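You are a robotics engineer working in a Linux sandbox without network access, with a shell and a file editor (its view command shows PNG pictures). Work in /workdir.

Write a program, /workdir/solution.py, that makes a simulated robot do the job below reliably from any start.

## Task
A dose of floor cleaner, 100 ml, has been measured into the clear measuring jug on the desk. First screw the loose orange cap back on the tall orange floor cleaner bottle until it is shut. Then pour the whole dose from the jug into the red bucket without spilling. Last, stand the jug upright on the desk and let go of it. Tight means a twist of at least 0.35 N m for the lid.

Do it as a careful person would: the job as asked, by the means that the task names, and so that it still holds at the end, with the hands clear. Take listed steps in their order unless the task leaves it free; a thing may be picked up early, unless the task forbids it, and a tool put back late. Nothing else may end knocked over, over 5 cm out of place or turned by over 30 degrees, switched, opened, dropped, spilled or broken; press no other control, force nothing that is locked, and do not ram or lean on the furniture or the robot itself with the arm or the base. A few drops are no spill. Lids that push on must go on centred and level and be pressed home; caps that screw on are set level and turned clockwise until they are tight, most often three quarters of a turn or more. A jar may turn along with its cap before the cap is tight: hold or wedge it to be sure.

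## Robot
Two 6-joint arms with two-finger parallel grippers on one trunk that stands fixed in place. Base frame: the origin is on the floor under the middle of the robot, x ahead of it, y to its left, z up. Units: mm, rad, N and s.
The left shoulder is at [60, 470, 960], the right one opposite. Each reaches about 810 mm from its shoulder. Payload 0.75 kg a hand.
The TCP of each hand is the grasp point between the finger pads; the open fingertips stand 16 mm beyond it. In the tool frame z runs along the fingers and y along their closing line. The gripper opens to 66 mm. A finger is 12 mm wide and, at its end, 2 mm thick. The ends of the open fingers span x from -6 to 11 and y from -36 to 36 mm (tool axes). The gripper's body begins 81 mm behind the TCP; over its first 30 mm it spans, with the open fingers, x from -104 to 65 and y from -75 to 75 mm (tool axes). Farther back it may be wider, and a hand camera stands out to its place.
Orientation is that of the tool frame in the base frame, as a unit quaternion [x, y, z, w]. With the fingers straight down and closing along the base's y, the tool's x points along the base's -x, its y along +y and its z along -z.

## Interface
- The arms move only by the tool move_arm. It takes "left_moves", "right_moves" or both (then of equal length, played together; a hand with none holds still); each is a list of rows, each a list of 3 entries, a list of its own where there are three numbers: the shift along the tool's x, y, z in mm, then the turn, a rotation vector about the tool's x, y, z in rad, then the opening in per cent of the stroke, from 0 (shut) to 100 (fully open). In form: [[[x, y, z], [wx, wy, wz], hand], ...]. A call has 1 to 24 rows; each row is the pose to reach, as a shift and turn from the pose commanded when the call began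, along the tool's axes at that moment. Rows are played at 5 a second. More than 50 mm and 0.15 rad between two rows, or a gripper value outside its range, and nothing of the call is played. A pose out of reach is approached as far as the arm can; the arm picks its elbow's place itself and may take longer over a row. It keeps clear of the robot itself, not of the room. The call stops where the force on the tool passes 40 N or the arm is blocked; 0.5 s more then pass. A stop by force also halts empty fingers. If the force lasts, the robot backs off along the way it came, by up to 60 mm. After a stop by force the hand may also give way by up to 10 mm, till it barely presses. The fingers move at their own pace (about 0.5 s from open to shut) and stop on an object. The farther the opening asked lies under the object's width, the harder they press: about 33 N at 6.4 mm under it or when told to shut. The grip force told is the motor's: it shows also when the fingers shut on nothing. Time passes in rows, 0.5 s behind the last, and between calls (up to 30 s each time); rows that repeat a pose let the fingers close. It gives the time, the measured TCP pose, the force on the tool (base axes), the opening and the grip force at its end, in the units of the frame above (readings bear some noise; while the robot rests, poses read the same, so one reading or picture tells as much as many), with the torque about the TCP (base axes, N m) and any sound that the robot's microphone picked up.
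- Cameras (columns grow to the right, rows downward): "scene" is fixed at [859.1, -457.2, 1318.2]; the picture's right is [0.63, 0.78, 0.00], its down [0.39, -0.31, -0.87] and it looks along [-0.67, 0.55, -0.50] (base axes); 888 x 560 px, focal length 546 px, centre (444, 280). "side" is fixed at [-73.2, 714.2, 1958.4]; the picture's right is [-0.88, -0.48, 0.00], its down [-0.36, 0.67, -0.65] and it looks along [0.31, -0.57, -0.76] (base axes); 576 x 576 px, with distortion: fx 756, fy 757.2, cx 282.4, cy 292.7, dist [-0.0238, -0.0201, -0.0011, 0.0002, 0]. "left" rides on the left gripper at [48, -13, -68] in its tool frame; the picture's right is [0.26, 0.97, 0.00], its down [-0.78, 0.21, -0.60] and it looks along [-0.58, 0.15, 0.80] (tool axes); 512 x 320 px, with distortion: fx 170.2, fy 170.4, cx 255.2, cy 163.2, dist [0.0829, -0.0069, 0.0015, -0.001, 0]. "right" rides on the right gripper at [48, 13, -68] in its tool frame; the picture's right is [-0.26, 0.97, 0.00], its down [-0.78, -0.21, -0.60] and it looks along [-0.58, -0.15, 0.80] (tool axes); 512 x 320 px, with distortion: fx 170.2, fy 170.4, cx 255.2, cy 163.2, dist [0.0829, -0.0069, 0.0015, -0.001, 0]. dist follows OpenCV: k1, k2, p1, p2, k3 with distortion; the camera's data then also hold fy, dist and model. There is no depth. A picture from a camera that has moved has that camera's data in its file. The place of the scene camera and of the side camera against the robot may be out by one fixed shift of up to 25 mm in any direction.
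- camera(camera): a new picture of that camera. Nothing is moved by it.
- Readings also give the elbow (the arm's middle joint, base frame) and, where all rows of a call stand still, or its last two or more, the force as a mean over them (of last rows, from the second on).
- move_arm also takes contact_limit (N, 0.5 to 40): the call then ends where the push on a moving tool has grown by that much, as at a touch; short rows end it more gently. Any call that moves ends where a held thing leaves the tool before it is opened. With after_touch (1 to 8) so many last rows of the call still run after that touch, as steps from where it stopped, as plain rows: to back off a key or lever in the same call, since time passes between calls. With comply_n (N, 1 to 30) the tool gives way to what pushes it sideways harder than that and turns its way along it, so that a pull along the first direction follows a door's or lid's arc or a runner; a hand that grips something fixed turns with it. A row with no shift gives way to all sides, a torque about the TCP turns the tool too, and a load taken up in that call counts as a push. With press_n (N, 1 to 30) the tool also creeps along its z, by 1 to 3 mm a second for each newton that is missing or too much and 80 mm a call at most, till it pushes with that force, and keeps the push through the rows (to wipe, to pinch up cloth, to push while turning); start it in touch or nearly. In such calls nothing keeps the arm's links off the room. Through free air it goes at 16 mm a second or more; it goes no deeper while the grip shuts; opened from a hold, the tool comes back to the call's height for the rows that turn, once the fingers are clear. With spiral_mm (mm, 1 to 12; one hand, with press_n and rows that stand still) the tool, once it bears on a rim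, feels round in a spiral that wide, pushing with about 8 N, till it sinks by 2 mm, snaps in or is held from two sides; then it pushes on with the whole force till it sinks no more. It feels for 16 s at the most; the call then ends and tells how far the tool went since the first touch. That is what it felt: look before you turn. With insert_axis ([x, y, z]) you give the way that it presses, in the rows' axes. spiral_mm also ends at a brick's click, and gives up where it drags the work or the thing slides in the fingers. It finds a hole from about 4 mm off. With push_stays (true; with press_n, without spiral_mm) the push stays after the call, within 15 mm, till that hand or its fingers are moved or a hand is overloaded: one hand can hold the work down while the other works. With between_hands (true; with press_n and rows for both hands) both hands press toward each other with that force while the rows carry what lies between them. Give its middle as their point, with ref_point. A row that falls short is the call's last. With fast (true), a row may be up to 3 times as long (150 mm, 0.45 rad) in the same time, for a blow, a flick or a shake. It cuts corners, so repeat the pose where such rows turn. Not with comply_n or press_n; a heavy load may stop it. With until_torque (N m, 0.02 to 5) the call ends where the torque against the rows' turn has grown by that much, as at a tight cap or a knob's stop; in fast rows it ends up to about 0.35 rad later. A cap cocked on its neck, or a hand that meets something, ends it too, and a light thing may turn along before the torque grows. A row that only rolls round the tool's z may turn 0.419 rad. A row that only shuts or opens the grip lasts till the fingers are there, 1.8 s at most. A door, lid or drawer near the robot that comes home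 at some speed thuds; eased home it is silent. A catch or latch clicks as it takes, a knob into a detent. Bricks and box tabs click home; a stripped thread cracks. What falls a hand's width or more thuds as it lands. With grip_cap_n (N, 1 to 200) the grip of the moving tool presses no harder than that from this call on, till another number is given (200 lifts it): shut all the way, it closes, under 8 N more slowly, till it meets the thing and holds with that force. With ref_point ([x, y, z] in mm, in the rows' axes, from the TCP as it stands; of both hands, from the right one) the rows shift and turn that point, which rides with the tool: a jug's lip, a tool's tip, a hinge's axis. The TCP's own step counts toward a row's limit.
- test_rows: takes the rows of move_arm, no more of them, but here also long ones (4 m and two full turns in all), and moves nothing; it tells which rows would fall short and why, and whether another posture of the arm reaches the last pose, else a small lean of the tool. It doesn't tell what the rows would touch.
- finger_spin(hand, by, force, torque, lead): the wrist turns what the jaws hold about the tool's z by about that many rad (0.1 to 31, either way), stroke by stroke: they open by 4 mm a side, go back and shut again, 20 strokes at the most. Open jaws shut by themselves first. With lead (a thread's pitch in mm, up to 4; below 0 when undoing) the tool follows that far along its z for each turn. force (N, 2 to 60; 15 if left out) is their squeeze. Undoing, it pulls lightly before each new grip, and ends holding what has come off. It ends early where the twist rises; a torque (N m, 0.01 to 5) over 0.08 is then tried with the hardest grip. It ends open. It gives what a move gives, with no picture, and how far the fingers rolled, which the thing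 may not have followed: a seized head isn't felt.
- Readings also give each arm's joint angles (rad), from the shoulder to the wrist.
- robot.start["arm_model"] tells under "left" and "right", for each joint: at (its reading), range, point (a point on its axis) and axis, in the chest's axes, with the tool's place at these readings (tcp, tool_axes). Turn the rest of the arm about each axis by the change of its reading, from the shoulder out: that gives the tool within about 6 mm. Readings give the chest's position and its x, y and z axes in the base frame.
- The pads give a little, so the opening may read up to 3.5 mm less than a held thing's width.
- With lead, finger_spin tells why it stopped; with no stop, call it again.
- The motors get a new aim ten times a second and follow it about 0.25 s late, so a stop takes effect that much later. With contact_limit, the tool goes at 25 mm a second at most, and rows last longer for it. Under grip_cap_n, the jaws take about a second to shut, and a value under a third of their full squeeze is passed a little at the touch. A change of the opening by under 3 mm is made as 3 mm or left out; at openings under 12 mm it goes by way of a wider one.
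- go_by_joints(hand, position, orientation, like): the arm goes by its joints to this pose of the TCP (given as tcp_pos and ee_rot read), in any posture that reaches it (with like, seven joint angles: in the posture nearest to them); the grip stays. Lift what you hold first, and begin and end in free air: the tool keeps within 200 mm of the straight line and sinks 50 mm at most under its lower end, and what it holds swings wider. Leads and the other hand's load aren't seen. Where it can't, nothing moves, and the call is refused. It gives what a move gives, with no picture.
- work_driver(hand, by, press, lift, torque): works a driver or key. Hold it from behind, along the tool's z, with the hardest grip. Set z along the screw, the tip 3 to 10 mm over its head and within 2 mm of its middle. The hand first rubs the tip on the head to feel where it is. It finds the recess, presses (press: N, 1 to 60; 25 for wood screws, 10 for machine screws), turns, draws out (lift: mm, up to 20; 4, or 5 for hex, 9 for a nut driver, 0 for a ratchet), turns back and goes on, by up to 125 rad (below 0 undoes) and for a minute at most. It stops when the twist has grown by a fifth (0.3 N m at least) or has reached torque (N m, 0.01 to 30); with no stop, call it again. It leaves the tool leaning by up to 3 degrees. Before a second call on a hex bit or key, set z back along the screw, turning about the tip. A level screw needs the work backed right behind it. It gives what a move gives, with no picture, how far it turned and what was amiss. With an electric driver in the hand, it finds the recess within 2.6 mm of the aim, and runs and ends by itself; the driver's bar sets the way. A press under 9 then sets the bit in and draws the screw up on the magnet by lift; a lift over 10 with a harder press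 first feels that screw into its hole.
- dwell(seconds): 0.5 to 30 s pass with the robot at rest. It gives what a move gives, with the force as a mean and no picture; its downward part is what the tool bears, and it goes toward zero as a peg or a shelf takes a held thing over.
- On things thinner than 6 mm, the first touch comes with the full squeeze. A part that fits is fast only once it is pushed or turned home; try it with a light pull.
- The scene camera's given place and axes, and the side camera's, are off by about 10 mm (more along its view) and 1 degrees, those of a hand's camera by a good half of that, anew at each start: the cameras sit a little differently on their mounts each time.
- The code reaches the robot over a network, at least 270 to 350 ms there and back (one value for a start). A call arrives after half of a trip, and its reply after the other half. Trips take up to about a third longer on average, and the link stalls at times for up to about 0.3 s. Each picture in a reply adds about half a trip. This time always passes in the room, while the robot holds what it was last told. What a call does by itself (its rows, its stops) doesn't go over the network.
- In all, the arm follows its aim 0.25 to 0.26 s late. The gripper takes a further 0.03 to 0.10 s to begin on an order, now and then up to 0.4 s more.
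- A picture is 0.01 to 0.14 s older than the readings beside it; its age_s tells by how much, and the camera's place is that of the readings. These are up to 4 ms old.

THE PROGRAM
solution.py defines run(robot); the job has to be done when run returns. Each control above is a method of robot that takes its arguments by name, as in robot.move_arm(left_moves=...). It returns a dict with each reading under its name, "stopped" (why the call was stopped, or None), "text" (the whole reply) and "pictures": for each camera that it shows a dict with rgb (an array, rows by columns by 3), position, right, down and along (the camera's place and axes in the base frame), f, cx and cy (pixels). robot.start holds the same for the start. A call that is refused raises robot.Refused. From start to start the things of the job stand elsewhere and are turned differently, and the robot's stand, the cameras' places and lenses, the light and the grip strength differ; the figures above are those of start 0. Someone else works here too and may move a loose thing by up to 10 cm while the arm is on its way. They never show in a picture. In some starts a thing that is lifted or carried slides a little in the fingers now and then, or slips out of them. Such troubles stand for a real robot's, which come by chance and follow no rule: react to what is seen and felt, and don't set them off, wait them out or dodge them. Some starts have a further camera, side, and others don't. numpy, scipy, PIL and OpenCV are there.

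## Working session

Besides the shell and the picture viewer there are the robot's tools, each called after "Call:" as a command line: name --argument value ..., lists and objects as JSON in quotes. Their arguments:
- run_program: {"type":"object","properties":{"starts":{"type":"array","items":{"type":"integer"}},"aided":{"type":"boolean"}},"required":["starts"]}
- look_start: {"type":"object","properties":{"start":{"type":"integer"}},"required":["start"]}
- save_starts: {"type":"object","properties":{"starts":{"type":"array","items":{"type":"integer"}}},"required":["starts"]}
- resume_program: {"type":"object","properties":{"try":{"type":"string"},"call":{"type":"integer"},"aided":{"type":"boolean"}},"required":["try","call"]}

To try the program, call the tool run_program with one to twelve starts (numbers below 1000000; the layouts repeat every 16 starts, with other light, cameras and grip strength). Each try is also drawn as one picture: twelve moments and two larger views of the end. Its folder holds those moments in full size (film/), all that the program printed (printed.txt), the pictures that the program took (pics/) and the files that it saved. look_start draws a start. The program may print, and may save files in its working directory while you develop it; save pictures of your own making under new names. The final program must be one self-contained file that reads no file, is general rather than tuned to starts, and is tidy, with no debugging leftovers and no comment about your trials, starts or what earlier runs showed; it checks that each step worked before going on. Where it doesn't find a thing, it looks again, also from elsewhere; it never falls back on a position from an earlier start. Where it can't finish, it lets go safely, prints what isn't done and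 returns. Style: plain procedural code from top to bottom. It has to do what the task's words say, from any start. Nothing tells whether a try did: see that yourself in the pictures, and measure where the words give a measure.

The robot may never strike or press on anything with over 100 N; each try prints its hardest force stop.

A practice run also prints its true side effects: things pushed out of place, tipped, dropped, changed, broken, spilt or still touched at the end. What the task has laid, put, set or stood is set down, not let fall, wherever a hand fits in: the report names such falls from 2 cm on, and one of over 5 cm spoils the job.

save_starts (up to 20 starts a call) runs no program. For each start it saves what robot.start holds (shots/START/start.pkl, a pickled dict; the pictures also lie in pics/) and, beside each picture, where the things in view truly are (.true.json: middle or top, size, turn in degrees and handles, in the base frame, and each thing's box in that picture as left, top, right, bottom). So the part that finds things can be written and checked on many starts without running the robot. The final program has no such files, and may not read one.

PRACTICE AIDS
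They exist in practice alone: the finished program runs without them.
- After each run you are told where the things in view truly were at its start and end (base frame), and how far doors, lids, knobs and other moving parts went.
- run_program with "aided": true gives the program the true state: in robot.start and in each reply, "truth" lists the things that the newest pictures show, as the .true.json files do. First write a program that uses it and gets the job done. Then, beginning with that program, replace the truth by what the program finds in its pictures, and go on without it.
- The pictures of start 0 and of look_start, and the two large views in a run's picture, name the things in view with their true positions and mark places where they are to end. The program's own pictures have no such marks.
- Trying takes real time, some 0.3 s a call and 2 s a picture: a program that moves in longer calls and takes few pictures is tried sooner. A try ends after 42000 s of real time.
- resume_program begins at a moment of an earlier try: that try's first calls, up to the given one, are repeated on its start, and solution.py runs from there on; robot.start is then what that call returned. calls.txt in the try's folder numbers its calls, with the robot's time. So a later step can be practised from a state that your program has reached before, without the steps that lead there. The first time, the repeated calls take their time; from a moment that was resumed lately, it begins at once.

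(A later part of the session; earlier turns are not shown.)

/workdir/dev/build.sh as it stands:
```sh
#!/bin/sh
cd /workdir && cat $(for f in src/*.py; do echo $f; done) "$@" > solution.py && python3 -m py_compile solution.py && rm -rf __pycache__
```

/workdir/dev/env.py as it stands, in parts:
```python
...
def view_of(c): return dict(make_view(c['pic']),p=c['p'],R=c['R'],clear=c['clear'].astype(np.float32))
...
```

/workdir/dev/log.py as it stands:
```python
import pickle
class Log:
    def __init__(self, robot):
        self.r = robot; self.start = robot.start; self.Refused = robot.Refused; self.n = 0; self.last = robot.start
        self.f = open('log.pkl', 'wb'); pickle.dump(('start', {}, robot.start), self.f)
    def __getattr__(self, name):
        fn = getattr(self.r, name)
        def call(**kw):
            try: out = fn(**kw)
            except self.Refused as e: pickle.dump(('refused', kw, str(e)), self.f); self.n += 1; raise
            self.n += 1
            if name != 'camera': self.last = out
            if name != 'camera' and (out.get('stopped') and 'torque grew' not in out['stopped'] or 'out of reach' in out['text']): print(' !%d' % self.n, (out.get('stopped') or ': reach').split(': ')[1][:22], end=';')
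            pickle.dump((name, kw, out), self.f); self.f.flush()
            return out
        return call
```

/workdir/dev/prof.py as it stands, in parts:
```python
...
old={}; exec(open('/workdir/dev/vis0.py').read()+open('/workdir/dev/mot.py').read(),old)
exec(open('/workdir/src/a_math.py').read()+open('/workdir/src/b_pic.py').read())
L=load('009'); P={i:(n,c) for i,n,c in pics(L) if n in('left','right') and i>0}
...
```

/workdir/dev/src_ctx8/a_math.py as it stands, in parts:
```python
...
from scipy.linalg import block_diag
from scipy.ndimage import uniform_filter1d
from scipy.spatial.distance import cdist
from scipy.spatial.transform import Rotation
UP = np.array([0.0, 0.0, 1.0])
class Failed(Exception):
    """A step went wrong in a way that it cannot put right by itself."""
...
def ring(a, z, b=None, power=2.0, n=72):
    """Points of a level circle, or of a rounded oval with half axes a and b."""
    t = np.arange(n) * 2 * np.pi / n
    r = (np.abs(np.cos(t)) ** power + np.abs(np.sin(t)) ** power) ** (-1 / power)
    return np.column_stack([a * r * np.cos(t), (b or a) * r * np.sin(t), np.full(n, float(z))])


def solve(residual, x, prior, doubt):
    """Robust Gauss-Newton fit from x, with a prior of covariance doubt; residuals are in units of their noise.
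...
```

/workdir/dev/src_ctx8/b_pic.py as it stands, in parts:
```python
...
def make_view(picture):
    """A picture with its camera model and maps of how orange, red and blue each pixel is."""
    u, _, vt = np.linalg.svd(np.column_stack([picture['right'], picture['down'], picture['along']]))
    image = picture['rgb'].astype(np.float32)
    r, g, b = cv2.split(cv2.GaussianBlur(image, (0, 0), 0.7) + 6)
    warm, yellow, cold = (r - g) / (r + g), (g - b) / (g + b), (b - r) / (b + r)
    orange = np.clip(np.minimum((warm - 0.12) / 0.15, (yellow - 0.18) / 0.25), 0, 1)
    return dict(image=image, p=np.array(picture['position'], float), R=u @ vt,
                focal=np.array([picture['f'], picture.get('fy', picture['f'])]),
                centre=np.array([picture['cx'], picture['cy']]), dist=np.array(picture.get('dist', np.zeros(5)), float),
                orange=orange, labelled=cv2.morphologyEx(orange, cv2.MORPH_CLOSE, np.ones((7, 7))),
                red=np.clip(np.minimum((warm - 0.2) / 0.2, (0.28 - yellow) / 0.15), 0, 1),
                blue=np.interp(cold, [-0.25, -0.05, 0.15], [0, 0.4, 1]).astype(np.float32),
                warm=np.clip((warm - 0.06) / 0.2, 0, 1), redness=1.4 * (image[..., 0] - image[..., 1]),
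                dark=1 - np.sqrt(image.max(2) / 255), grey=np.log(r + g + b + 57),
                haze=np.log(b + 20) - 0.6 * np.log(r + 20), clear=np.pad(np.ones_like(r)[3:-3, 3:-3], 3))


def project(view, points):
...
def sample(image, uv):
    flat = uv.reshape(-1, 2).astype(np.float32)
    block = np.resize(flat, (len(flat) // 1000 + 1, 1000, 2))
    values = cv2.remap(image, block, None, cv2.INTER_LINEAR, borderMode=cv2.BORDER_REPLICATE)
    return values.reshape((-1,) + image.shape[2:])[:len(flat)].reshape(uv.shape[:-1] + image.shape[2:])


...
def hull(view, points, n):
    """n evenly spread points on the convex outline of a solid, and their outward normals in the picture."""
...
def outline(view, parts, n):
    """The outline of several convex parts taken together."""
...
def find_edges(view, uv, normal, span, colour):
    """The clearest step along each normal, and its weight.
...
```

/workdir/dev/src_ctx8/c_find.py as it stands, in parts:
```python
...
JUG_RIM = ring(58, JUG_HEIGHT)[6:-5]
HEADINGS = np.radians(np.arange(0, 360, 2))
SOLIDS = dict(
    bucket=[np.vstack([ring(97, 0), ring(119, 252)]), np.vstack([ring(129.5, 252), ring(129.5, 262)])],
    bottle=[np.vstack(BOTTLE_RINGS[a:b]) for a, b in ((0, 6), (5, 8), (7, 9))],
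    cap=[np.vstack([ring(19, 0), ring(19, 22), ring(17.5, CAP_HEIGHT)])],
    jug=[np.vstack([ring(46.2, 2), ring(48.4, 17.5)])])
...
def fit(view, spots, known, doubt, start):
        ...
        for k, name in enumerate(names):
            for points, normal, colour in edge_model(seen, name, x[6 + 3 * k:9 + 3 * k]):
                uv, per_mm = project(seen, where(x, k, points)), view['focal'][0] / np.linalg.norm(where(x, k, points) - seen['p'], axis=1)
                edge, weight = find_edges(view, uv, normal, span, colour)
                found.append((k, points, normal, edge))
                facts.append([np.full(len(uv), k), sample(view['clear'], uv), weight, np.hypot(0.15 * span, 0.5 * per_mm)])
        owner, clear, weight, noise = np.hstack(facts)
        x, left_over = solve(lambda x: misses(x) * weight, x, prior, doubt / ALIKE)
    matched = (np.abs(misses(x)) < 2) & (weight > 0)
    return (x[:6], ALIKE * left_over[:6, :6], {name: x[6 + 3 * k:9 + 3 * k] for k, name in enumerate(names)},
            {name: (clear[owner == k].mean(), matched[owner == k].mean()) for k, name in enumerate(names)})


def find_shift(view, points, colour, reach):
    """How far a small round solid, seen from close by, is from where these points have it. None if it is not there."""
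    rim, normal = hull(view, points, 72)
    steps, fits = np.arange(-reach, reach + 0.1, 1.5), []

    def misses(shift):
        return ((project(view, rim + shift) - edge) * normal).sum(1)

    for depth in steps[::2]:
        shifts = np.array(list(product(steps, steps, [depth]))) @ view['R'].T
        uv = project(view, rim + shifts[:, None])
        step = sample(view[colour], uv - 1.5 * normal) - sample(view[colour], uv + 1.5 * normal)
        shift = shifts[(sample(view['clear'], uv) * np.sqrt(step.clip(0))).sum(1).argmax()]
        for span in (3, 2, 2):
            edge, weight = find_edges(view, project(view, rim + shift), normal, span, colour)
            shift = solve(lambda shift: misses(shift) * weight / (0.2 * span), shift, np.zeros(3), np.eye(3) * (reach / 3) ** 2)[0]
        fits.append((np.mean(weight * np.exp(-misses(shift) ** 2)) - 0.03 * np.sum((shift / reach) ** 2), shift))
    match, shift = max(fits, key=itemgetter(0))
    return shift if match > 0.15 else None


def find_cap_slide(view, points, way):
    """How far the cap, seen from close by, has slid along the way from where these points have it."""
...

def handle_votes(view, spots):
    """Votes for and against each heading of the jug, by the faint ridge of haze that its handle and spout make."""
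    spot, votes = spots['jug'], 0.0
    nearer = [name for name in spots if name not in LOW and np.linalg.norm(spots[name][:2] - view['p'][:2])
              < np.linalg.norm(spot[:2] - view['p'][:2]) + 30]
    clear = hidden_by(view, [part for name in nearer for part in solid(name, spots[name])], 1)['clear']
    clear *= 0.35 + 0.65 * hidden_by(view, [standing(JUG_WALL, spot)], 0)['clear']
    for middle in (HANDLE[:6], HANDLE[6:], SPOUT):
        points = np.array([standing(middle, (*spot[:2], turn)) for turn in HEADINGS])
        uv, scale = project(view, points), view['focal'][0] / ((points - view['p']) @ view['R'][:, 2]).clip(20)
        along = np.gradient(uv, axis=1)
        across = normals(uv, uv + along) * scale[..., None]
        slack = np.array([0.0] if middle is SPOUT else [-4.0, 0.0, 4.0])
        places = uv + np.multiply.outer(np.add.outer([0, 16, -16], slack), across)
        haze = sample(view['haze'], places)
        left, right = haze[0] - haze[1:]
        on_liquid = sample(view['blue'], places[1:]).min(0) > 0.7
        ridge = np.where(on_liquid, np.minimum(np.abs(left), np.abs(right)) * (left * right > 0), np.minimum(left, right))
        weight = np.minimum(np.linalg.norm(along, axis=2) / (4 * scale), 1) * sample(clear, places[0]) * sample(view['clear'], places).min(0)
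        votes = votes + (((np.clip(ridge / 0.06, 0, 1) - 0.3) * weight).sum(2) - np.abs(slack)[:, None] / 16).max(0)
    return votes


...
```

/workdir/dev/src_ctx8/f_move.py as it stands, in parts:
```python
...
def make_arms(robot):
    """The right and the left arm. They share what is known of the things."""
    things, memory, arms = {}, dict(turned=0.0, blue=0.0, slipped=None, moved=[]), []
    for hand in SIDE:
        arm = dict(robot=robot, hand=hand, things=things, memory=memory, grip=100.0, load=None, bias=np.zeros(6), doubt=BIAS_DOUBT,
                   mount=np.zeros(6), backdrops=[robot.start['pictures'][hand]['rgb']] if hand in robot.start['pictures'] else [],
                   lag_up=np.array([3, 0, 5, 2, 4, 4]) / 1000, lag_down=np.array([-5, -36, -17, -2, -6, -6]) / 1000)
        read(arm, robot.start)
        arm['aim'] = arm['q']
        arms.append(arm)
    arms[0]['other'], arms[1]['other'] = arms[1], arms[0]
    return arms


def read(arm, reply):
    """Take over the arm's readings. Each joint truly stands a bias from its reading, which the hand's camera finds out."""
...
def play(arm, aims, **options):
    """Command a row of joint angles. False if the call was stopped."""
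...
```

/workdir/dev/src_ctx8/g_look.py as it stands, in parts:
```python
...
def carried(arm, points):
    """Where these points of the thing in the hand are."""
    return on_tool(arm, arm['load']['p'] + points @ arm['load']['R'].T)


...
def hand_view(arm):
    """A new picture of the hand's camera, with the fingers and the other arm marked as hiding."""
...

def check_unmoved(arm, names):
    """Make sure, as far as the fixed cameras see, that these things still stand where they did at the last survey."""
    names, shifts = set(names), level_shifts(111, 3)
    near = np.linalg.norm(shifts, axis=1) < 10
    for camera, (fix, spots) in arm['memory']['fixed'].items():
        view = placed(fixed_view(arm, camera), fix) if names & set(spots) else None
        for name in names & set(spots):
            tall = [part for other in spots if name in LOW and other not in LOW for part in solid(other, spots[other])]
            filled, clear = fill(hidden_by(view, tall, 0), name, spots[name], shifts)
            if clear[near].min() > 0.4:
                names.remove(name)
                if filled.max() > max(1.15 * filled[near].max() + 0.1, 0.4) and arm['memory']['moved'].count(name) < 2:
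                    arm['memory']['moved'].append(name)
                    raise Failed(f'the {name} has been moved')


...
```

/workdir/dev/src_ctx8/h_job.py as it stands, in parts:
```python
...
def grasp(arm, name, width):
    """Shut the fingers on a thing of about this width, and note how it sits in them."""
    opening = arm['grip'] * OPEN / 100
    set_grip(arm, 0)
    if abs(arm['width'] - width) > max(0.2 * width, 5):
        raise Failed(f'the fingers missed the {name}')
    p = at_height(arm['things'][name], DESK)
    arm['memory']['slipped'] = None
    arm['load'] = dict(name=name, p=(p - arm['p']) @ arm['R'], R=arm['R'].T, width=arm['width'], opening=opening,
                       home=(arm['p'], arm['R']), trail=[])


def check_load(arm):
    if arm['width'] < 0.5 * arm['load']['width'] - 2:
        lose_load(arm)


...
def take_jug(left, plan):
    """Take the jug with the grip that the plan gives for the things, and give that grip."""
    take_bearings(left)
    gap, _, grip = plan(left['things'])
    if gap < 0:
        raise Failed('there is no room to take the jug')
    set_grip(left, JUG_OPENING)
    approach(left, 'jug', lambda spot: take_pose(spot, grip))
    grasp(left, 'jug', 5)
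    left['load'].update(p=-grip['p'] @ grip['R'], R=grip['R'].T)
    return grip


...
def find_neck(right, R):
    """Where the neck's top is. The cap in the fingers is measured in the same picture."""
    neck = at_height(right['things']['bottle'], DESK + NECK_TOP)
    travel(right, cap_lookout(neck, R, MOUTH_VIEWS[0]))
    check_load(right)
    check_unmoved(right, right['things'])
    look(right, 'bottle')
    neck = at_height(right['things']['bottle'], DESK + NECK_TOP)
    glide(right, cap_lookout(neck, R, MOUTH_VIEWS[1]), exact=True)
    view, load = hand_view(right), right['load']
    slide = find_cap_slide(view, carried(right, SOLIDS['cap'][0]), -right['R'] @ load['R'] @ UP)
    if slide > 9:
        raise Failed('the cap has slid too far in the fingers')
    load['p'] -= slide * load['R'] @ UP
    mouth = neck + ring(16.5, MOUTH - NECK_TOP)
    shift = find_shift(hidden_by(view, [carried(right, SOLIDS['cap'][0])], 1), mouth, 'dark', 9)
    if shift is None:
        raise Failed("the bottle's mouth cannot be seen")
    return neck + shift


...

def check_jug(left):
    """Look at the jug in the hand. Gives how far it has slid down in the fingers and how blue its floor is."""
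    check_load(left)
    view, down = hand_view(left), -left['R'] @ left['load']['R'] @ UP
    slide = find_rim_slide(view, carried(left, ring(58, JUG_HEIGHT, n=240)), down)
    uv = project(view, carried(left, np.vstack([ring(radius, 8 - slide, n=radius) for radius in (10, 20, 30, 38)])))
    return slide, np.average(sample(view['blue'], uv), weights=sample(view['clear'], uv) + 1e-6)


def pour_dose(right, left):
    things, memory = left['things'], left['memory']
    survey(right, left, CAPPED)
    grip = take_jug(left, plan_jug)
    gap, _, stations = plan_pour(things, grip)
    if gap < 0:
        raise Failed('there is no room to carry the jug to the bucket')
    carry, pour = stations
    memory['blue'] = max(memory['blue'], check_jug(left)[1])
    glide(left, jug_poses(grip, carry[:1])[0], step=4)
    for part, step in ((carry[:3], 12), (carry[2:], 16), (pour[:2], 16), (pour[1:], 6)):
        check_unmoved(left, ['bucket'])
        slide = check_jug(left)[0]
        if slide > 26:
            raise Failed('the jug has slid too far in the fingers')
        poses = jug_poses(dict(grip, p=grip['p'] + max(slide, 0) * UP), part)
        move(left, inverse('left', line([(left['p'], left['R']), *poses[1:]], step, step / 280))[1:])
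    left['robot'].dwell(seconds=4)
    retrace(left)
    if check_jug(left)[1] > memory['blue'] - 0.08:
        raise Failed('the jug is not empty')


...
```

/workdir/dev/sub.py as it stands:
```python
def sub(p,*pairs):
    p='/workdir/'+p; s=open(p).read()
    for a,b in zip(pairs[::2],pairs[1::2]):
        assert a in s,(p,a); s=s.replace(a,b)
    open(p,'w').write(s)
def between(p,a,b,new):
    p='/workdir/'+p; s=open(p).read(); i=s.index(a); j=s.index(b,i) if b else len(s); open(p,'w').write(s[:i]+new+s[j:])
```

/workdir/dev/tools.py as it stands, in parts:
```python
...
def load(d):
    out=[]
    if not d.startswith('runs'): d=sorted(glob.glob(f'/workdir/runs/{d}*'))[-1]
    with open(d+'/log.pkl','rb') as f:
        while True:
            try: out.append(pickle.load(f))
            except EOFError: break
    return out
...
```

View /workdir/dev/v.png

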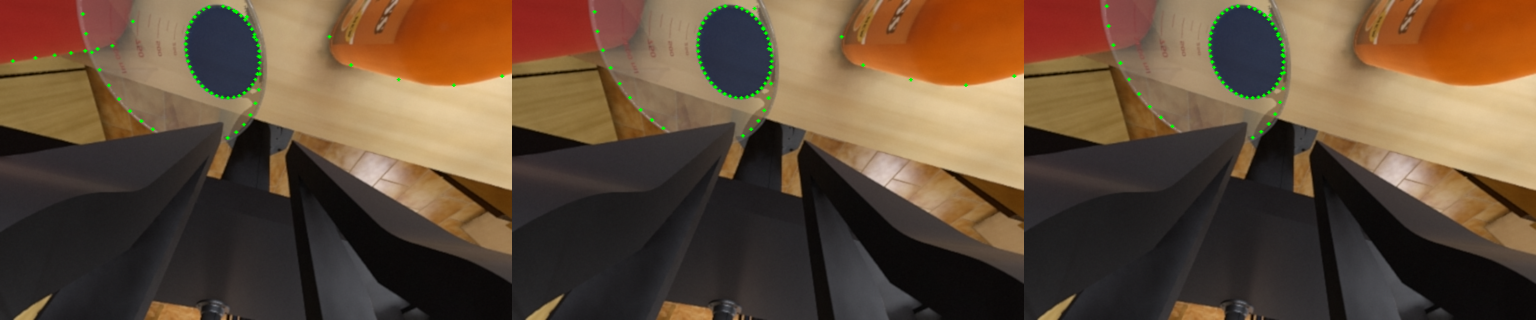

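```bash
cd /workdir; cat > /tmp/e.py <<'EOF'
exec(open('/workdir/dev/sub.py').read())
between('src/c_find.py','def find_shift(','def handle_votes','''def outline_match(view, points, shifts, colour):
    """For each shift of a convex solid that is seen from close by: how clearly the colour ends at its outline."""
    rim, normal = hull(view, points, 72)
    uv = project(view, rim + shifts[:, None])
    step = sample(view[colour], uv - 1.5 * normal) - sample(view[colour], uv + 1.5 * normal)
    return (sample(view['clear'], uv) * np.sqrt(step.clip(0))).mean(1)


def find_mouth(view, points, reach=9):
    """How far the bottle's dark mouth, seen from close by, is from where these points have it. None if it is not there."""
    rim, normal = hull(view, points, 72)
    steps, fits = np.arange(-reach, reach + 0.1, 1.5), []

    def misses(shift):
        return ((project(view, rim + shift) - edge) * normal).sum(1)

    for depth in steps[::2]:
        shifts = np.array(list(product(steps, steps, [depth]))) @ view['R'].T
        shift = shifts[outline_match(view, points, shifts, 'dark').argmax()]
        for span in (3, 2, 2):
            edge, weight = find_edges(view, project(view, rim + shift), normal, span, 'dark')
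            shift = solve(lambda shift: misses(shift) * weight / (0.2 * span), shift, np.zeros(3), np.eye(3) * (reach / 3) ** 2)[0]
        fits.append((np.mean(weight * np.exp(-misses(shift) ** 2)) - 0.03 * np.sum((shift / reach) ** 2), shift))
    match, shift = max(fits, key=itemgetter(0))
    return shift if match > 0.15 else None


def find_slide(view, points, axes, colour, play):
    """How far a held solid with these axes lies below where its points have it. It may lie aside by up to play."""
    aside = np.arange(-play, play + 0.1, 1.5)
    shifts = np.array(list(product(aside, aside, np.arange(-45.0, 15.0))))
    match = outline_match(view, points, shifts @ axes.T, colour) - ((shifts / [60, 60, 200]) ** 2).sum(1)
    return -shifts[match.argmax(), 2]


''')
sub('src/c_find.py','(np.abs(misses(x)) < 2)','(np.abs(misses(x)) < 3.5)',
"HEADINGS =","""JUG_INSIDE = np.array([p for p in product(range(-57, 58, 3), range(-57, 58, 3), range(4, 100, 3)) if np.hypot(*p[:2]) < 47 + 0.075 * p[2]])
DOSE = 4300  # so many of these points lie in the liquid
HEADINGS =""")
sub('src/a_math.py','from scipy.ndimage import uniform_filter1d\n','')
sub('src/b_pic.py',", grey=np.log(r + g + b + 57),",",")
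sub('src/f_move.py','moved=[]','alarms=[]')
sub('src/g_look.py',"""0.4) and arm['memory']['moved'].count(name) < 2:
                    arm['memory']['moved'].append(name)
                    raise Failed(f'the {name} has been moved')""","""0.4):
                    alarm(arm, f'the {name} has been moved')""",
"def check_unmoved(",'''def alarm(arm, words):
    """Begin the step anew for what a picture seems to show, unless it has twice been looked into already."""
    arm['memory']['alarms'].append(words)
    if arm['memory']['alarms'].count(words) <= 2:
        raise Failed(words)


def check_unmoved(''')
sub('src/h_job.py',"max(0.2 * width, 5)","max(0.2 * width, 3.5)","grasp(left, 'jug', 5)","grasp(left, 'jug', 5)",
"0.5 * arm['load']['width'] - 2","0.4 * arm['load']['width']",
"""    slide = find_cap_slide(view, carried(right, SOLIDS['cap'][0]), -right['R'] @ load['R'] @ UP)
    if slide > 9:
        raise Failed('the cap has slid too far in the fingers')
""","""    slide = find_slide(view, carried(right, SOLIDS['cap'][0]), right['R'] @ load['R'], 'warm', 0)
    if slide > 6:
        alarm(right, 'the cap has slid in the fingers')
""","mouth, 'dark', 9)","mouth)","shift = find_shift(","shift = find_mouth(")
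between('src/h_job.py','def check_jug(','def pour_dose','''def check_jug(left):
    """Look at the jug in the hand. Gives how low the dose lies, which tells of a slide, and how blue the jug's floor is."""
    check_load(left)
    view, inside = hand_view(left), carried(left, JUG_INSIDE)
    low = find_slide(view, inside[np.argsort(inside[:, 2])[:DOSE]], left['R'] @ left['load']['R'], 'blue', 9)
    uv = project(view, carried(left, np.vstack([ring(radius, 8, n=radius) for radius in (10, 20, 30, 38)])))
    return low, np.average(sample(view['blue'], uv), weights=sample(view['clear'], uv) + 1e-6)


''')
sub('src/h_job.py',"""    memory['blue'] = max(memory['blue'], check_jug(left)[1])
""","""    at_first, blue = check_jug(left)
    memory['blue'] = max(memory['blue'], blue)
""","""        slide = check_jug(left)[0]
        if slide > 26:
            raise Failed('the jug has slid too far in the fingers')
""","""        slide = check_jug(left)[0] - at_first
        if slide > 21:
            alarm(left, 'the jug has slid in the fingers')
""")
EOF
python3 /tmp/e.py; cat > /tmp/t.py <<'EOF'
exec(open('/workdir/dev/env.py').read())
run=None
for f in sorted(glob.glob('/workdir/dev/rims2/*.pkl')):
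    c=pickle.load(open(f,'rb')); v=view_of(c); arm=dict(p=c['ap'],R=c['aR'],load=c['load']); Rj=c['aR']@c['load']['R']
    if c['run']!=run: run=c['run']; print('\n',run[5:],end=' ')
    t=time.time(); o=[]
    for off in (0,25):
        P=carried(arm,JUG_INSIDE+off*UP); o.append(find_slide(v,P[np.argsort(P[:,2])[:DOSE]],Rj,'blue',9)-off)
    print('%d/%d'%tuple(o),end=' ')
print(time.time()-t)
for f in sorted(glob.glob('/workdir/dev/necks/*.pkl')):
    c=pickle.load(open(f,'rb')); v=view_of(c); Rl=c['aR']@c['load']['R']; print('%d/%d'%tuple(find_slide(v,c['cap']+o*Rl[:,2],Rl,'warm',0)-o for o in (0,10)),end=' ')
EOF
python3 /tmp/t.py; head -30 dev/survtest.py; head -20 dev/loctest.py
```

```text
 036_start14 -7/-9 -7/-7 -5/-5 -6/-6 1/1 0/-2 -2/-4 6/6 
 036_start15 -4/-4 -5/-5 -5/-5 -3/-3 0/0 12/12 
 036_start1 -8/-8 -10/-10 -8/-8 -8/-8 -10/-10 -8/-8 -10/-10 -8/-8 -8/-8 -10/-13 
 036_start2 1/1 -4/-4 -3/-3 0/0 9/3 9/9 
 036_start6 3/1 -1/-10 0/0 -4/-4 -1/-11 -4/-8 
 036_start8 -1/-1 -2/-2 -1/-1 4/2 4/4 17/13 0.12606525421142578
2/2 0/0 -1/-1 2/2 1/1 1/1 -4/-4 0/0 -1/-1 0/0 0/0 -1/-1 1/1 3/-2 1/0 # usage: survtest.py [filter] : survey views (right hand, fixed cams), all things free
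exec(open('/workdir/dev/env.py').read())
FIL=sys.argv[1] if len(sys.argv)>1 else 'True'; ims=[]
for c in cases():
    if c['name'] or c['caller'][0 if c['cam'] not in SIDE else 1]!='survey' or c['cam']=='left' or not eval(FIL): continue
    v=view_of(c); names=LOOSE if 'put_cap_on' in c['caller'] else CAPPED; T=dict(c['truth']); T['shut']=T['bottle']
    hand=c['cam'] in SIDE; D=np.array((25,25,7,.05,.05,.04) if hand else (.01,.01,15,.015,.015,1e-5))
    t=time.time(); f,s=find_things(v,{n:c['things'].get(n) if hand else None for n in names},(),50,np.zeros(6),D); t=time.time()-t
    print(c['run'][2:3]+c['run'][-1],c['n'],c['cam'][:2],'%.0f'%f[2],' '.join(f'{n}{(s[n]-T[n])[:2].round().astype(int)}'+('%.2f'%(wrap(2*(s[n][2]-T[n][2]))/2) if n in OVAL else '') if n in s else '-'+n for n in names),'%.0f'%t)
    im=overlay(v,f,s); cv2.putText(im,c['run'][-1]+' '+str(c['n']),(4,310),0,.7,(255,255,0),2); ims.append(im)
sheet(ims[:12],3)
# usage: loctest.py [filter expr] : joint locate on stored sights; ref = fit with true spots
exec(open('/workdir/dev/env.py').read())
FIL=sys.argv[1] if len(sys.argv)>1 else 'True'; D=np.array((25,25,7,.05,.05,.04)); ims=[]
KEY=dict(cap=(0,0,21),bottle=(0,0,236),shut=(0,0,245),jug=(-77,0,120))
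def key(v,f,n,s): w=placed(v,f); return v['R']@((standing(np.array(KEY[n],float),s)-w['p'])@w['R'])
for c in cases():
    n=c['name']
    if not n or c['cam'] not in SIDE or not eval(FIL): continue
    v=view_of(c); K=c['things']; T=dict(c['truth']); T['shut']=T['bottle']; T={k:T[k] for k in K}
    if c['load']: v=hidden_by(v,[c['tcp'][0]+(c['load']['p']+SOLIDS['cap'][0]@c['load']['R'].T)@c['tcp'][1].T],0)
    t=time.time(); f,s=find_things(v,K,set(K),60,np.zeros(6),D); t=time.time()-t
    F0=FIRM; FIRM=(.5,.5,.02); fr,sr=find_things(v,T,set(T),60,np.zeros(6),D); FIRM=F0
    if n in s and n in sr:
        if n=='jug': s[n][2]=K[n][2]; sr[n][2]=T[n][2]
        d=key(v,f,n,s[n])-key(v,fr,n,sr[n])
    else: d=None
    print(c['run'][-1],c['n'],c['cam'][0],n,'d',d if d is None else d.round(0),'fix',f[:3].round(0),f[3:],'ref',fr[:3].round(0),fr[3:],''.join(k[1] for k in s),''.join(k[1] for k in sr),'%.1f'%t)
    im=overlay(v,f,s); cv2.putText(im,c['run'][-1]+' '+str(c['n']),(4,310),0,.7,(255,255,0),2); ims.append(im)
sheet(ims[:12],3)
```

```bash
cd /workdir; dev/build.sh dev/log.py dev/wrap.py; python3 -m pyflakes solution.py 2>/dev/null | head
```

```text
(no output)
```

Call:
run_program --starts '[17,19,20,21,23,27,30,18]' --aided true

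```text
start 17: the program ran to its end; ended at 596 s after 300 calls; force stops 0; side effects: none; picture: runs/037_start17/film.png
truly, at the start (base frame, mm): cleaner bottle middle [357.0, -79.0, 854.0], turned 162.0 degrees; measuring jug middle [345.0, 40.0, 802.0], turned 180.0 degrees; bucket middle [414.0, 252.0, 862.0], turned -179.0 degrees; office desk top [400.0, 80.0, 730.0], turned -90.0 degrees; bucket handle middle [411.0, 376.0, 968.0], turned to 93.0 degrees (shut 93.0, open -93.0); keyboard print key middle [431.0, -474.0, 746.0], slid to -0.0 (shut 0.0, open 2.0); keyboard mail key middle [428.0, -526.0, 746.0], slid to -0.0 (shut 0.0, open 2.0); keyboard save key middle [435.0, -422.0, 746.0], slid to -0.0 (shut 0.0, open 2.0); keyboard m key middle [457.0, -477.0, 746.0], slid to -0.0 (shut 0.0, open 2.0); keyboard n key middle [458.0, -458.0, 746.0], slid to -0.0 (shut 0.0, open 2.0); keyboard back key middle [455.0, -506.0, 746.0], slid to -0.0 (shut 0.0, open 2.0); keyboard b key middle [460.0, -439.0, 746.0], slid to -0.0 (shut 0.0, open 2.0); keyboard enter key middle [453.0, -534.0, 746.0], slid to -0.0 (shut 0.0, open 2.0); keyboard v key middle [461.0, -420.0, 746.0], slid to -0.0 (shut 0.0, open 2.0); keyboard space key middle [438.0, -370.0, 746.0], slid to -0.0 (shut 0.0, open 2.0); keyboard c key middle [462.0, -401.0, 746.0], slid to -0.0 (shut 0.0, open 2.0)
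truly, at the end (base frame, mm): cleaner bottle middle [355.0, -74.0, 854.0], turned 159.0 degrees; measuring jug middle [359.0, 49.0, 802.0], turned -166.0 degrees; bucket middle [414.0, 252.0, 862.0], turned -179.0 degrees; office desk top [400.0, 80.0, 730.0], turned -90.0 degrees; bucket handle middle [411.0, 376.0, 968.0], turned to 93.0 degrees (shut 93.0, open -93.0); lid middle [355.0, -74.0, 970.0], turned -69.0 degrees
truly, parts that move: bucket handle turns from 93 (shut) to -93 (open) degrees: 93 at the start, 93 to 93 on the way, 93 at the end; keyboard print key slides from 0 (shut) to 2 (open) mm: -0 at the start, -0 to -0 on the way, -0 at the end; keyboard mail key slides from 0 (shut) to 2 (open) mm: -0 at the start, -0 to -0 on the way, -0 at the end; keyboard save key slides from 0 (shut) to 2 (open) mm: -0 at the start, -0 to -0 on the way, -0 at the end; keyboard m key slides from 0 (shut) to 2 (open) mm: -0 at the start, -0 to -0 on the way, -0 at the end; keyboard n key slides from 0 (shut) to 2 (open) mm: -0 at the start, -0 to -0 on the way, -0 at the end; keyboard back key slides from 0 (shut) to 2 (open) mm: -0 at the start, -0 to -0 on the way, -0 at the end; keyboard b key slides from 0 (shut) to 2 (open) mm: -0 at the start, -0 to -0 on the way, -0 at the end
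 cap#24 w38.1; f14 u16 s0 z986 t25; f9 u-1 s1 z973 t1; hook True #68
 2.39 2.28! 0.07! jug#163 w4.9; -9/0.50 -10/0.51 1/0.49 0/0.71 3/0.62 -8/0.56Trouble in pouring the dose: the jug is not empty.
 f15;Trouble in pouring the dose: the jug cannot be found.
Trouble in pouring the dose: the jug cannot be found.
Trouble in pouring the dose: the jug cannot be found.
Trouble in pouring the dose: the jug cannot be found.
Not done: pouring the dose; standing the jug on the desk

start 19: the program ran to its end; ended at 415 s after 226 calls; force stops 0; side effects: none; picture: runs/037_start19/film.png
truly, at the start (base frame, mm): cleaner bottle middle [430.0, -118.0, 854.0], turned 137.0 degrees; measuring jug middle [386.0, 38.0, 802.0], turned -176.0 degrees; bucket middle [412.0, 258.0, 862.0], turned -88.0 degrees; office desk top [400.0, 80.0, 730.0], turned -90.0 degrees; bucket handle middle [288.0, 254.0, 968.0], turned to 93.0 degrees (shut 93.0, open -93.0); keyboard print key middle [431.0, -474.0, 746.0], slid to -0.0 (shut 0.0, open 2.0); keyboard mail key middle [428.0, -526.0, 746.0], slid to -0.0 (shut 0.0, open 2.0); keyboard save key middle [435.0, -422.0, 746.0], slid to -0.0 (shut 0.0, open 2.0); keyboard m key middle [457.0, -477.0, 746.0], slid to -0.0 (shut 0.0, open 2.0); keyboard n key middle [458.0, -458.0, 746.0], slid to -0.0 (shut 0.0, open 2.0); keyboard back key middle [455.0, -506.0, 746.0], slid to -0.0 (shut 0.0, open 2.0); keyboard b key middle [460.0, -439.0, 746.0], slid to -0.0 (shut 0.0, open 2.0); keyboard enter key middle [453.0, -534.0, 746.0], slid to -0.0 (shut 0.0, open 2.0); keyboard v key middle [461.0, -420.0, 746.0], slid to -0.0 (shut 0.0, open 2.0); keyboard space key middle [438.0, -370.0, 746.0], slid to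 -0.0 (shut 0.0, open 2.0); keyboard c key middle [462.0, -401.0, 746.0], slid to -0.0 (shut 0.0, open 2.0)
truly, at the end (base frame, mm): cleaner bottle middle [425.0, -117.0, 854.0], turned 138.0 degrees; measuring jug middle [399.0, 33.0, 802.0], turned 169.0 degrees; bucket middle [412.0, 258.0, 862.0], turned -88.0 degrees; office desk top [400.0, 80.0, 730.0], turned -90.0 degrees; bucket handle middle [288.0, 254.0, 968.0], turned to 93.0 degrees (shut 93.0, open -93.0); lid middle [425.0, -117.0, 970.0], turned -46.0 degrees
truly, parts that move: bucket handle turns from 93 (shut) to -93 (open) degrees: 93 at the start, 93 to 93 on the way, 93 at the end; keyboard print key slides from 0 (shut) to 2 (open) mm: -0 at the start, -0 to -0 on the way, -0 at the end; keyboard mail key slides from 0 (shut) to 2 (open) mm: -0 at the start, -0 to -0 on the way, -0 at the end; keyboard save key slides from 0 (shut) to 2 (open) mm: -0 at the start, -0 to -0 on the way, -0 at the end; keyboard m key slides from 0 (shut) to 2 (open) mm: -0 at the start, -0 to -0 on the way, -0 at the end; keyboard n key slides from 0 (shut) to 2 (open) mm: -0 at the start, -0 to -0 on the way, -0 at the end; keyboard back key slides from 0 (shut) to 2 (open) mm: -0 at the start, -0 to -0 on the way, -0 at the end; keyboard b key slides from 0 (shut) to 2 (open) mm: -0 at the start, -0 to -0 on the way, -0 at the end
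 cap#20 w38.0; f12 u20 s-1 z986 t26; f10 u3 s0 z973 t1; hook True #68
 2.39 2.22! 0.05! jug#165 w3.3; -5/0.52 -3/0.55 -2/0.62 0/0.69 1/0.45 6/0.29 f13;The cap is tight, the dose is in the bucket and the jug stands on the desk.

start 20: the program ran to its end; ended at 486 s after 258 calls; force stops 0; side effects: none; picture: runs/037_start20/film.png
truly, at the start (base frame, mm): cleaner bottle middle [487.0, -86.0, 854.0], turned -52.0 degrees; measuring jug middle [395.0, 90.0, 802.0], turned 180.0 degrees; bucket middle [450.0, 290.0, 862.0], turned -90.0 degrees; office desk top [450.0, 130.0, 730.0], turned -90.0 degrees; bucket handle middle [326.0, 290.0, 968.0], turned to 93.0 degrees (shut 93.0, open -93.0); keyboard mail key middle [478.0, -476.0, 746.0], slid to -0.0 (shut 0.0, open 2.0)
truly, at the end (base frame, mm): cleaner bottle middle [470.0, -112.0, 854.0], turned -44.0 degrees; measuring jug middle [398.0, 91.0, 802.0], turned 178.0 degrees; bucket middle [450.0, 290.0, 862.0], turned -90.0 degrees; office desk top [450.0, 130.0, 730.0], turned -90.0 degrees; bucket handle middle [326.0, 290.0, 968.0], turned to 93.0 degrees (shut 93.0, open -93.0); lid middle [470.0, -112.0, 970.0], turned 68.0 degrees
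truly, parts that move: bucket handle turns from 93 (shut) to -93 (open) degrees: 93 at the start, 93 to 93 on the way, 93 at the end; keyboard mail key slides from 0 (shut) to 2 (open) mm: -0 at the start, -0 to -0 on the way, -0 at the end; printer scan key slides from 0 (shut) to 2 (open) mm: -0 at the start, -0 to -0 on the way, -0 at the end; printer copy key slides from 0 (shut) to 2 (open) mm: -0 at the start, -0 to -0 on the way, -0 at the end; keyboard space key slides from 0 (shut) to 2 (open) mm: -0 at the start, -0 to -0 on the way, -0 at the end; printer power key slides from 0 (shut) to 2 (open) mm: -0 at the start, -0 to -0 on the way, -0 at the end; ink hatch turns from 0 (shut) to 95 (open) degrees: -0 at the start, -0 to -0 on the way, -0 at the end; keyboard z key slides from 0 (shut) to 2 (open) mm: -0 at the start, -0 to -0 on the way, -0 at the end
 bottle#21 w34.9; f13; cap#64 w38.4; f14 u18 s-1 z985 t26; f10 u1 s1 z973 t0; hook True #102
 2.39 2.36 0.26! jug#198 w3.8; -3/0.57 -6/0.60 -4/0.62 0/0.59 1/0.44 15/0.33 f12;The cap is tight, the dose is in the bucket and the jug stands on the desk.

start 21: the program ran to its end; ended at 412 s after 218 calls; force stops 0; side effects: none; picture: runs/037_start21/film.png
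truly, at the start (base frame, mm): cleaner bottle middle [423.0, -118.0, 854.0], turned -34.0 degrees; measuring jug middle [471.0, 32.0, 802.0], turned -7.0 degrees; bucket middle [398.0, 248.0, 862.0], turned -179.0 degrees; office desk top [400.0, 80.0, 730.0], turned -90.0 degrees; bucket handle middle [396.0, 372.0, 968.0], turned to 93.0 degrees (shut 93.0, open -93.0); keyboard print key middle [431.0, -474.0, 746.0], slid to -0.0 (shut 0.0, open 2.0); keyboard mail key middle [428.0, -526.0, 746.0], slid to -0.0 (shut 0.0, open 2.0); keyboard save key middle [435.0, -422.0, 746.0], slid to -0.0 (shut 0.0, open 2.0); keyboard m key middle [457.0, -477.0, 746.0], slid to -0.0 (shut 0.0, open 2.0); keyboard n key middle [458.0, -458.0, 746.0], slid to -0.0 (shut 0.0, open 2.0); keyboard back key middle [455.0, -506.0, 746.0], slid to -0.0 (shut 0.0, open 2.0); keyboard b key middle [460.0, -439.0, 746.0], slid to -0.0 (shut 0.0, open 2.0); keyboard enter key middle [453.0, -534.0, 746.0], slid to -0.0 (shut 0.0, open 2.0); keyboard v key middle [461.0, -420.0, 746.0], slid to -0.0 (shut 0.0, open 2.0); keyboard space key middle [438.0, -370.0, 746.0], slid to -0.0 (shut 0.0, open 2.0); keyboard c key middle [462.0, -401.0, 746.0], slid to -0.0 (shut 0.0, open 2.0)
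truly, at the end (base frame, mm): cleaner bottle middle [425.0, -117.0, 854.0], turned -34.0 degrees; measuring jug middle [479.0, 26.0, 802.0], turned -16.0 degrees; bucket middle [398.0, 248.0, 862.0], turned -179.0 degrees; office desk top [400.0, 80.0, 730.0], turned -90.0 degrees; bucket handle middle [396.0, 372.0, 968.0], turned to 93.0 degrees (shut 93.0, open -93.0); lid middle [425.0, -117.0, 970.0], turned -46.0 degrees
truly, parts that move: bucket handle turns from 93 (shut) to -93 (open) degrees: 93 at the start, 93 to 93 on the way, 93 at the end; keyboard print key slides from 0 (shut) to 2 (open) mm: -0 at the start, -0 to -0 on the way, -0 at the end; keyboard mail key slides from 0 (shut) to 2 (open) mm: -0 at the start, -0 to -0 on the way, -0 at the end; keyboard save key slides from 0 (shut) to 2 (open) mm: -0 at the start, -0 to -0 on the way, -0 at the end; keyboard m key slides from 0 (shut) to 2 (open) mm: -0 at the start, -0 to -0 on the way, -0 at the end; keyboard n key slides from 0 (shut) to 2 (open) mm: -0 at the start, -0 to -0 on the way, -0 at the end; keyboard back key slides from 0 (shut) to 2 (open) mm: -0 at the start, -0 to -0 on the way, -0 at the end; keyboard b key slides from 0 (shut) to 2 (open) mm: -0 at the start, -0 to -0 on the way, -0 at the end
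 cap#21 w37.7; f14 u18 s-2 z986 t25; f8 u1 s-2 z973 t1; hook True #69
 2.39 2.26! 0.06! jug#167 w2.7; -2/0.41 -4/0.42 3/0.42 8/0.56 11/0.40 33/0.22 f31;The cap is tight, the dose is in the bucket and the jug stands on the desk.

start 23: the program ran to its end; ended at 460 s after 232 calls; force stops 0; side effects: none; picture: runs/037_start23/film.png
truly, at the start (base frame, mm): cleaner bottle middle [442.0, -78.0, 854.0], turned -29.0 degrees; measuring jug middle [379.0, 69.0, 802.0], turned 9.0 degrees; bucket middle [400.0, 290.0, 862.0], turned -90.0 degrees; office desk top [400.0, 130.0, 730.0], turned -90.0 degrees; bucket handle middle [276.0, 290.0, 968.0], turned to 93.0 degrees (shut 93.0, open -93.0); keyboard mail key middle [428.0, -476.0, 746.0], slid to -0.0 (shut 0.0, open 2.0); keyboard print key middle [431.0, -424.0, 746.0], slid to -0.0 (shut 0.0, open 2.0); keyboard enter key middle [453.0, -484.0, 746.0], slid to -0.0 (shut 0.0, open 2.0); keyboard back key middle [455.0, -456.0, 746.0], slid to -0.0 (shut 0.0, open 2.0); keyboard m key middle [457.0, -427.0, 746.0], slid to -0.0 (shut 0.0, open 2.0); keyboard save key middle [435.0, -372.0, 746.0], slid to -0.0 (shut 0.0, open 2.0); keyboard n key middle [458.0, -408.0, 746.0], slid to -0.0 (shut 0.0, open 2.0); keyboard l key middle [474.0, -462.0, 746.0], slid to -0.0 (shut 0.0, open 2.0); keyboard k key middle [475.0, -443.0, 746.0], slid to -0.0 (shut 0.0, open 2.0); keyboard b key middle [460.0, -389.0, 746.0], slid to -0.0 (shut 0.0, open 2.0)
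truly, at the end (base frame, mm): cleaner bottle middle [439.0, -72.0, 854.0], turned -26.0 degrees; measuring jug middle [381.0, 71.0, 802.0], turned 7.0 degrees; bucket middle [400.0, 290.0, 862.0], turned -90.0 degrees; office desk top [400.0, 130.0, 730.0], turned -90.0 degrees; bucket handle middle [276.0, 290.0, 968.0], turned to 93.0 degrees (shut 93.0, open -93.0)
truly, parts that move: bucket handle turns from 93 (shut) to -93 (open) degrees: 93 at the start, 93 to 93 on the way, 93 at the end; keyboard mail key slides from 0 (shut) to 2 (open) mm: -0 at the start, -0 to -0 on the way, -0 at the end; keyboard print key slides from 0 (shut) to 2 (open) mm: -0 at the start, -0 to -0 on the way, -0 at the end; keyboard enter key slides from 0 (shut) to 2 (open) mm: -0 at the start, -0 to -0 on the way, -0 at the end; keyboard back key slides from 0 (shut) to 2 (open) mm: -0 at the start, -0 to -0 on the way, -0 at the end; keyboard m key slides from 0 (shut) to 2 (open) mm: -0 at the start, -0 to -0 on the way, -0 at the end; keyboard save key slides from 0 (shut) to 2 (open) mm: -0 at the start, -0 to -0 on the way, -0 at the end; keyboard n key slides from 0 (shut) to 2 (open) mm: -0 at the start, -0 to -0 on the way, -0 at the end
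 cap#18 w38.2; f10 u21 s-1 z985 t26; f11 u1 s-1 z973 t0; hook True #61
 2.40 2.16! 0.11! jug#164 w4.0; -4/1.00 -4/1.00 -4/1.00 -3/0.74 5/0.64 8/0.23 f12;The cap is tight, the dose is in the bucket and the jug stands on the desk.

start 27: the program ran to its end; ended at 527 s after 285 calls; force stops 0; side effects: none; picture: runs/037_start27/film.png
truly, at the start (base frame, mm): cleaner bottle middle [459.0, -130.0, 854.0], turned 97.0 degrees; measuring jug middle [351.0, 1.0, 802.0], turned 1.0 degrees; bucket middle [400.0, 240.0, 862.0], turned -90.0 degrees; office desk top [400.0, 80.0, 730.0], turned -90.0 degrees; bucket handle middle [276.0, 240.0, 968.0], turned to 93.0 degrees (shut 93.0, open -93.0); keyboard print key middle [431.0, -474.0, 746.0], slid to -0.0 (shut 0.0, open 2.0); keyboard mail key middle [428.0, -526.0, 746.0], slid to -0.0 (shut 0.0, open 2.0); keyboard save key middle [435.0, -422.0, 746.0], slid to -0.0 (shut 0.0, open 2.0); keyboard m key middle [457.0, -477.0, 746.0], slid to -0.0 (shut 0.0, open 2.0); keyboard n key middle [458.0, -458.0, 746.0], slid to -0.0 (shut 0.0, open 2.0); keyboard back key middle [455.0, -506.0, 746.0], slid to -0.0 (shut 0.0, open 2.0); keyboard b key middle [460.0, -439.0, 746.0], slid to -0.0 (shut 0.0, open 2.0); keyboard enter key middle [453.0, -534.0, 746.0], slid to -0.0 (shut 0.0, open 2.0); keyboard v key middle [461.0, -420.0, 746.0], slid to -0.0 (shut 0.0, open 2.0); keyboard space key middle [438.0, -370.0, 746.0], slid to -0.0 (shut 0.0, open 2.0); keyboard c key middle [462.0, -401.0, 746.0], slid to -0.0 (shut 0.0, open 2.0)
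truly, at the end (base frame, mm): cleaner bottle middle [443.0, -124.0, 854.0], turned 172.0 degrees; measuring jug middle [357.0, 0.0, 802.0], turned -2.0 degrees; bucket middle [400.0, 240.0, 862.0], turned -90.0 degrees; office desk top [400.0, 80.0, 730.0], turned -90.0 degrees; bucket handle middle [276.0, 240.0, 968.0], turned to 93.0 degrees (shut 93.0, open -93.0); lid middle [443.0, -124.0, 970.0], turned 57.0 degrees
truly, parts that move: bucket handle turns from 93 (shut) to -93 (open) degrees: 93 at the start, 93 to 93 on the way, 93 at the end; keyboard print key slides from 0 (shut) to 2 (open) mm: -0 at the start, -0 to -0 on the way, -0 at the end; keyboard mail key slides from 0 (shut) to 2 (open) mm: -0 at the start, -0 to -0 on the way, -0 at the end; keyboard save key slides from 0 (shut) to 2 (open) mm: -0 at the start, -0 to -0 on the way, -0 at the end; keyboard m key slides from 0 (shut) to 2 (open) mm: -0 at the start, -0 to -0 on the way, -0 at the end; keyboard n key slides from 0 (shut) to 2 (open) mm: -0 at the start, -0 to -0 on the way, -0 at the end; keyboard back key slides from 0 (shut) to 2 (open) mm: -0 at the start, -0 to -0 on the way, -0 at the end; keyboard b key slides from 0 (shut) to 2 (open) mm: -0 at the start, -0 to -0 on the way, -0 at the end
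 bottle#22 w32.9; f12; cap#75 w38.6; f13 u19 s-1 z986 t25; f9 u2 s-3 z973 t1; hook True #121
 2.39 2.36 0.18! jug#217 w3.9; -5/1.00 -6/1.00 -5/1.00 -4/0.73 -2/0.67 4/0.21 f12;The cap is tight, the dose is in the bucket and the jug stands on the desk.

start 30: the program ran to its end; ended at 533 s after 282 calls; force stops 0; side effects: none; picture: runs/037_start30/film.png
truly, at the start (base frame, mm): cleaner bottle middle [447.0, -66.0, 854.0], turned 139.0 degrees; measuring jug middle [345.0, 90.0, 802.0], turned 180.0 degrees; bucket middle [406.0, 298.0, 862.0], turned -87.0 degrees; office desk top [400.0, 130.0, 730.0], turned -90.0 degrees; bucket handle middle [282.0, 292.0, 968.0], turned to 93.0 degrees (shut 93.0, open -93.0); keyboard mail key middle [428.0, -476.0, 746.0], slid to -0.0 (shut 0.0, open 2.0); keyboard print key middle [431.0, -424.0, 746.0], slid to -0.0 (shut 0.0, open 2.0); keyboard enter key middle [453.0, -484.0, 746.0], slid to -0.0 (shut 0.0, open 2.0); keyboard back key middle [455.0, -456.0, 746.0], slid to -0.0 (shut 0.0, open 2.0); keyboard m key middle [457.0, -427.0, 746.0], slid to -0.0 (shut 0.0, open 2.0); keyboard save key middle [435.0, -372.0, 746.0], slid to -0.0 (shut 0.0, open 2.0); keyboard n key middle [458.0, -408.0, 746.0], slid to -0.0 (shut 0.0, open 2.0); keyboard l key middle [474.0, -462.0, 746.0], slid to -0.0 (shut 0.0, open 2.0); keyboard k key middle [475.0, -443.0, 746.0], slid to -0.0 (shut 0.0, open 2.0); keyboard b key middle [460.0, -389.0, 746.0], slid to -0.0 (shut 0.0, open 2.0)
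truly, at the end (base frame, mm): cleaner bottle middle [439.0, -65.0, 854.0], turned 156.0 degrees; measuring jug middle [348.0, 87.0, 802.0], turned -179.0 degrees; bucket middle [406.0, 298.0, 862.0], turned -87.0 degrees; office desk top [400.0, 130.0, 730.0], turned -90.0 degrees; bucket handle middle [282.0, 292.0, 968.0], turned to 93.0 degrees (shut 93.0, open -93.0)
truly, parts that move: bucket handle turns from 93 (shut) to -93 (open) degrees: 93 at the start, 93 to 93 on the way, 93 at the end; keyboard mail key slides from 0 (shut) to 2 (open) mm: -0 at the start, -0 to -0 on the way, -0 at the end; keyboard print key slides from 0 (shut) to 2 (open) mm: -0 at the start, -0 to -0 on the way, -0 at the end; keyboard enter key slides from 0 (shut) to 2 (open) mm: -0 at the start, -0 to -0 on the way, -0 at the end; keyboard back key slides from 0 (shut) to 2 (open) mm: -0 at the start, -0 to -0 on the way, -0 at the end; keyboard m key slides from 0 (shut) to 2 (open) mm: -0 at the start, -0 to -0 on the way, -0 at the end; keyboard save key slides from 0 (shut) to 2 (open) mm: -0 at the start, -0 to -0 on the way, -0 at the end; keyboard n key slides from 0 (shut) to 2 (open) mm: -0 at the start, -0 to -0 on the way, -0 at the end
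 bottle#26 w32.8; f12; cap#72 w38.4; f17 u18 s4 z988 t26; f8 u2 s1 z973 t1; hook True #116
 2.39 2.19! 0.06! jug#216 w3.8; 0/1.00 -1/1.00 0/0.94 3/0.76 1/0.66 11/0.24 f12;The cap is tight, the dose is in the bucket and the jug stands on the desk.

start 18: the program ran to its end; ended at 234 s after 119 calls; force stops 24, the hardest at 40 N; side effects: floor cleaner tipped; spilled 9 ml or g; floor cleaner was pushed out of place; something was spilt; picture: runs/037_start18/film.png
truly, at the start (base frame, mm): cleaner bottle middle [465.0, -48.0, 854.0], turned 180.0 degrees; measuring jug middle [429.0, 66.0, 802.0], turned 4.0 degrees; bucket middle [450.0, 290.0, 862.0], turned -90.0 degrees; office desk top [450.0, 130.0, 730.0], turned -90.0 degrees; bucket handle middle [326.0, 290.0, 968.0], turned to 93.0 degrees (shut 93.0, open -93.0); keyboard mail key middle [478.0, -476.0, 746.0], slid to -0.0 (shut 0.0, open 2.0)
truly, at the end (base frame, mm): cleaner bottle middle [404.0, -319.0, 761.0], turned 156.0 degrees; measuring jug middle [429.0, 66.0, 802.0], turned 4.0 degrees; bucket middle [450.0, 290.0, 862.0], turned -90.0 degrees; office desk top [450.0, 130.0, 730.0], turned -90.0 degrees; bucket handle middle [326.0, 290.0, 968.0], turned to 93.0 degrees (shut 93.0, open -93.0)
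truly, parts that move: bucket handle turns from 93 (shut) to -93 (open) degrees: 93 at the start, 93 to 93 on the way, 93 at the end; keyboard mail key slides from 0 (shut) to 2 (open) mm: -0 at the start, -0 to -0 on the way, -0 at the end; printer scan key slides from 0 (shut) to 2 (open) mm: -0 at the start, -0 to -0 on the way, -0 at the end; printer copy key slides from 0 (shut) to 2 (open) mm: -0 at the start, -0 to -0 on the way, -0 at the end; keyboard space key slides from 0 (shut) to 2 (open) mm: -0 at the start, -0 to -0 on the way, -0 at the end; printer power key slides from 0 (shut) to 2 (open) mm: -0 at the start, -0 to -0 on the way, -0 at the end; keyboard z key slides from 0 (shut) to 2 (open) mm: -0 at the start, -0 to -0 on the way, -0 at the end; ink hatch turns from 0 (shut) to 95 (open) degrees: -0 at the start, -0 to -0 on the way, -0 at the end
 bottle#28 w33.7; !29 the force on the tool ; !32 the force on the tool ; !35 the force on the tool ; !39 the force on the tool ; !40 the force on the tool ; !41 the force on the tool ; !42 the force on the tool ;Trouble in putting the cap on: the right arm was stopped on its way.
 !43 the force on the tool ;The right arm is not clear yet: the right arm was stopped on its way back.
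 !45 the force on the tool ; !46 the force on the tool ; !47 the force on the tool ; !48 the force on the tool ;The right arm is not clear yet: the right arm was stopped on its way.
 !49 the force on the tool ; !50 the force on the tool ; !52 the force on the tool ; !53 the force on the tool ; !55 the force on the tool ; !56 the force on the tool ; !58 the force on the tool ; !59 the force on the tool ; !60 the force on the tool ; !61 the force on the tool ;The right arm is not clear yet: the right arm was stopped on its way.
 !63 the force on the tool ; !64 the force on the tool ; !65 the held thing left th;Trouble in putting the cap on: the bottle slipped out of the fingers.
Trouble in putting the cap on: the bottle is not where it was.
Trouble in putting the cap on: the bottle is not where it was.
Trouble in putting the cap on: the bottle has been moved.
Not done: putting the cap on; screwing the cap tight; pouring the dose; standing the jug on the desk
```

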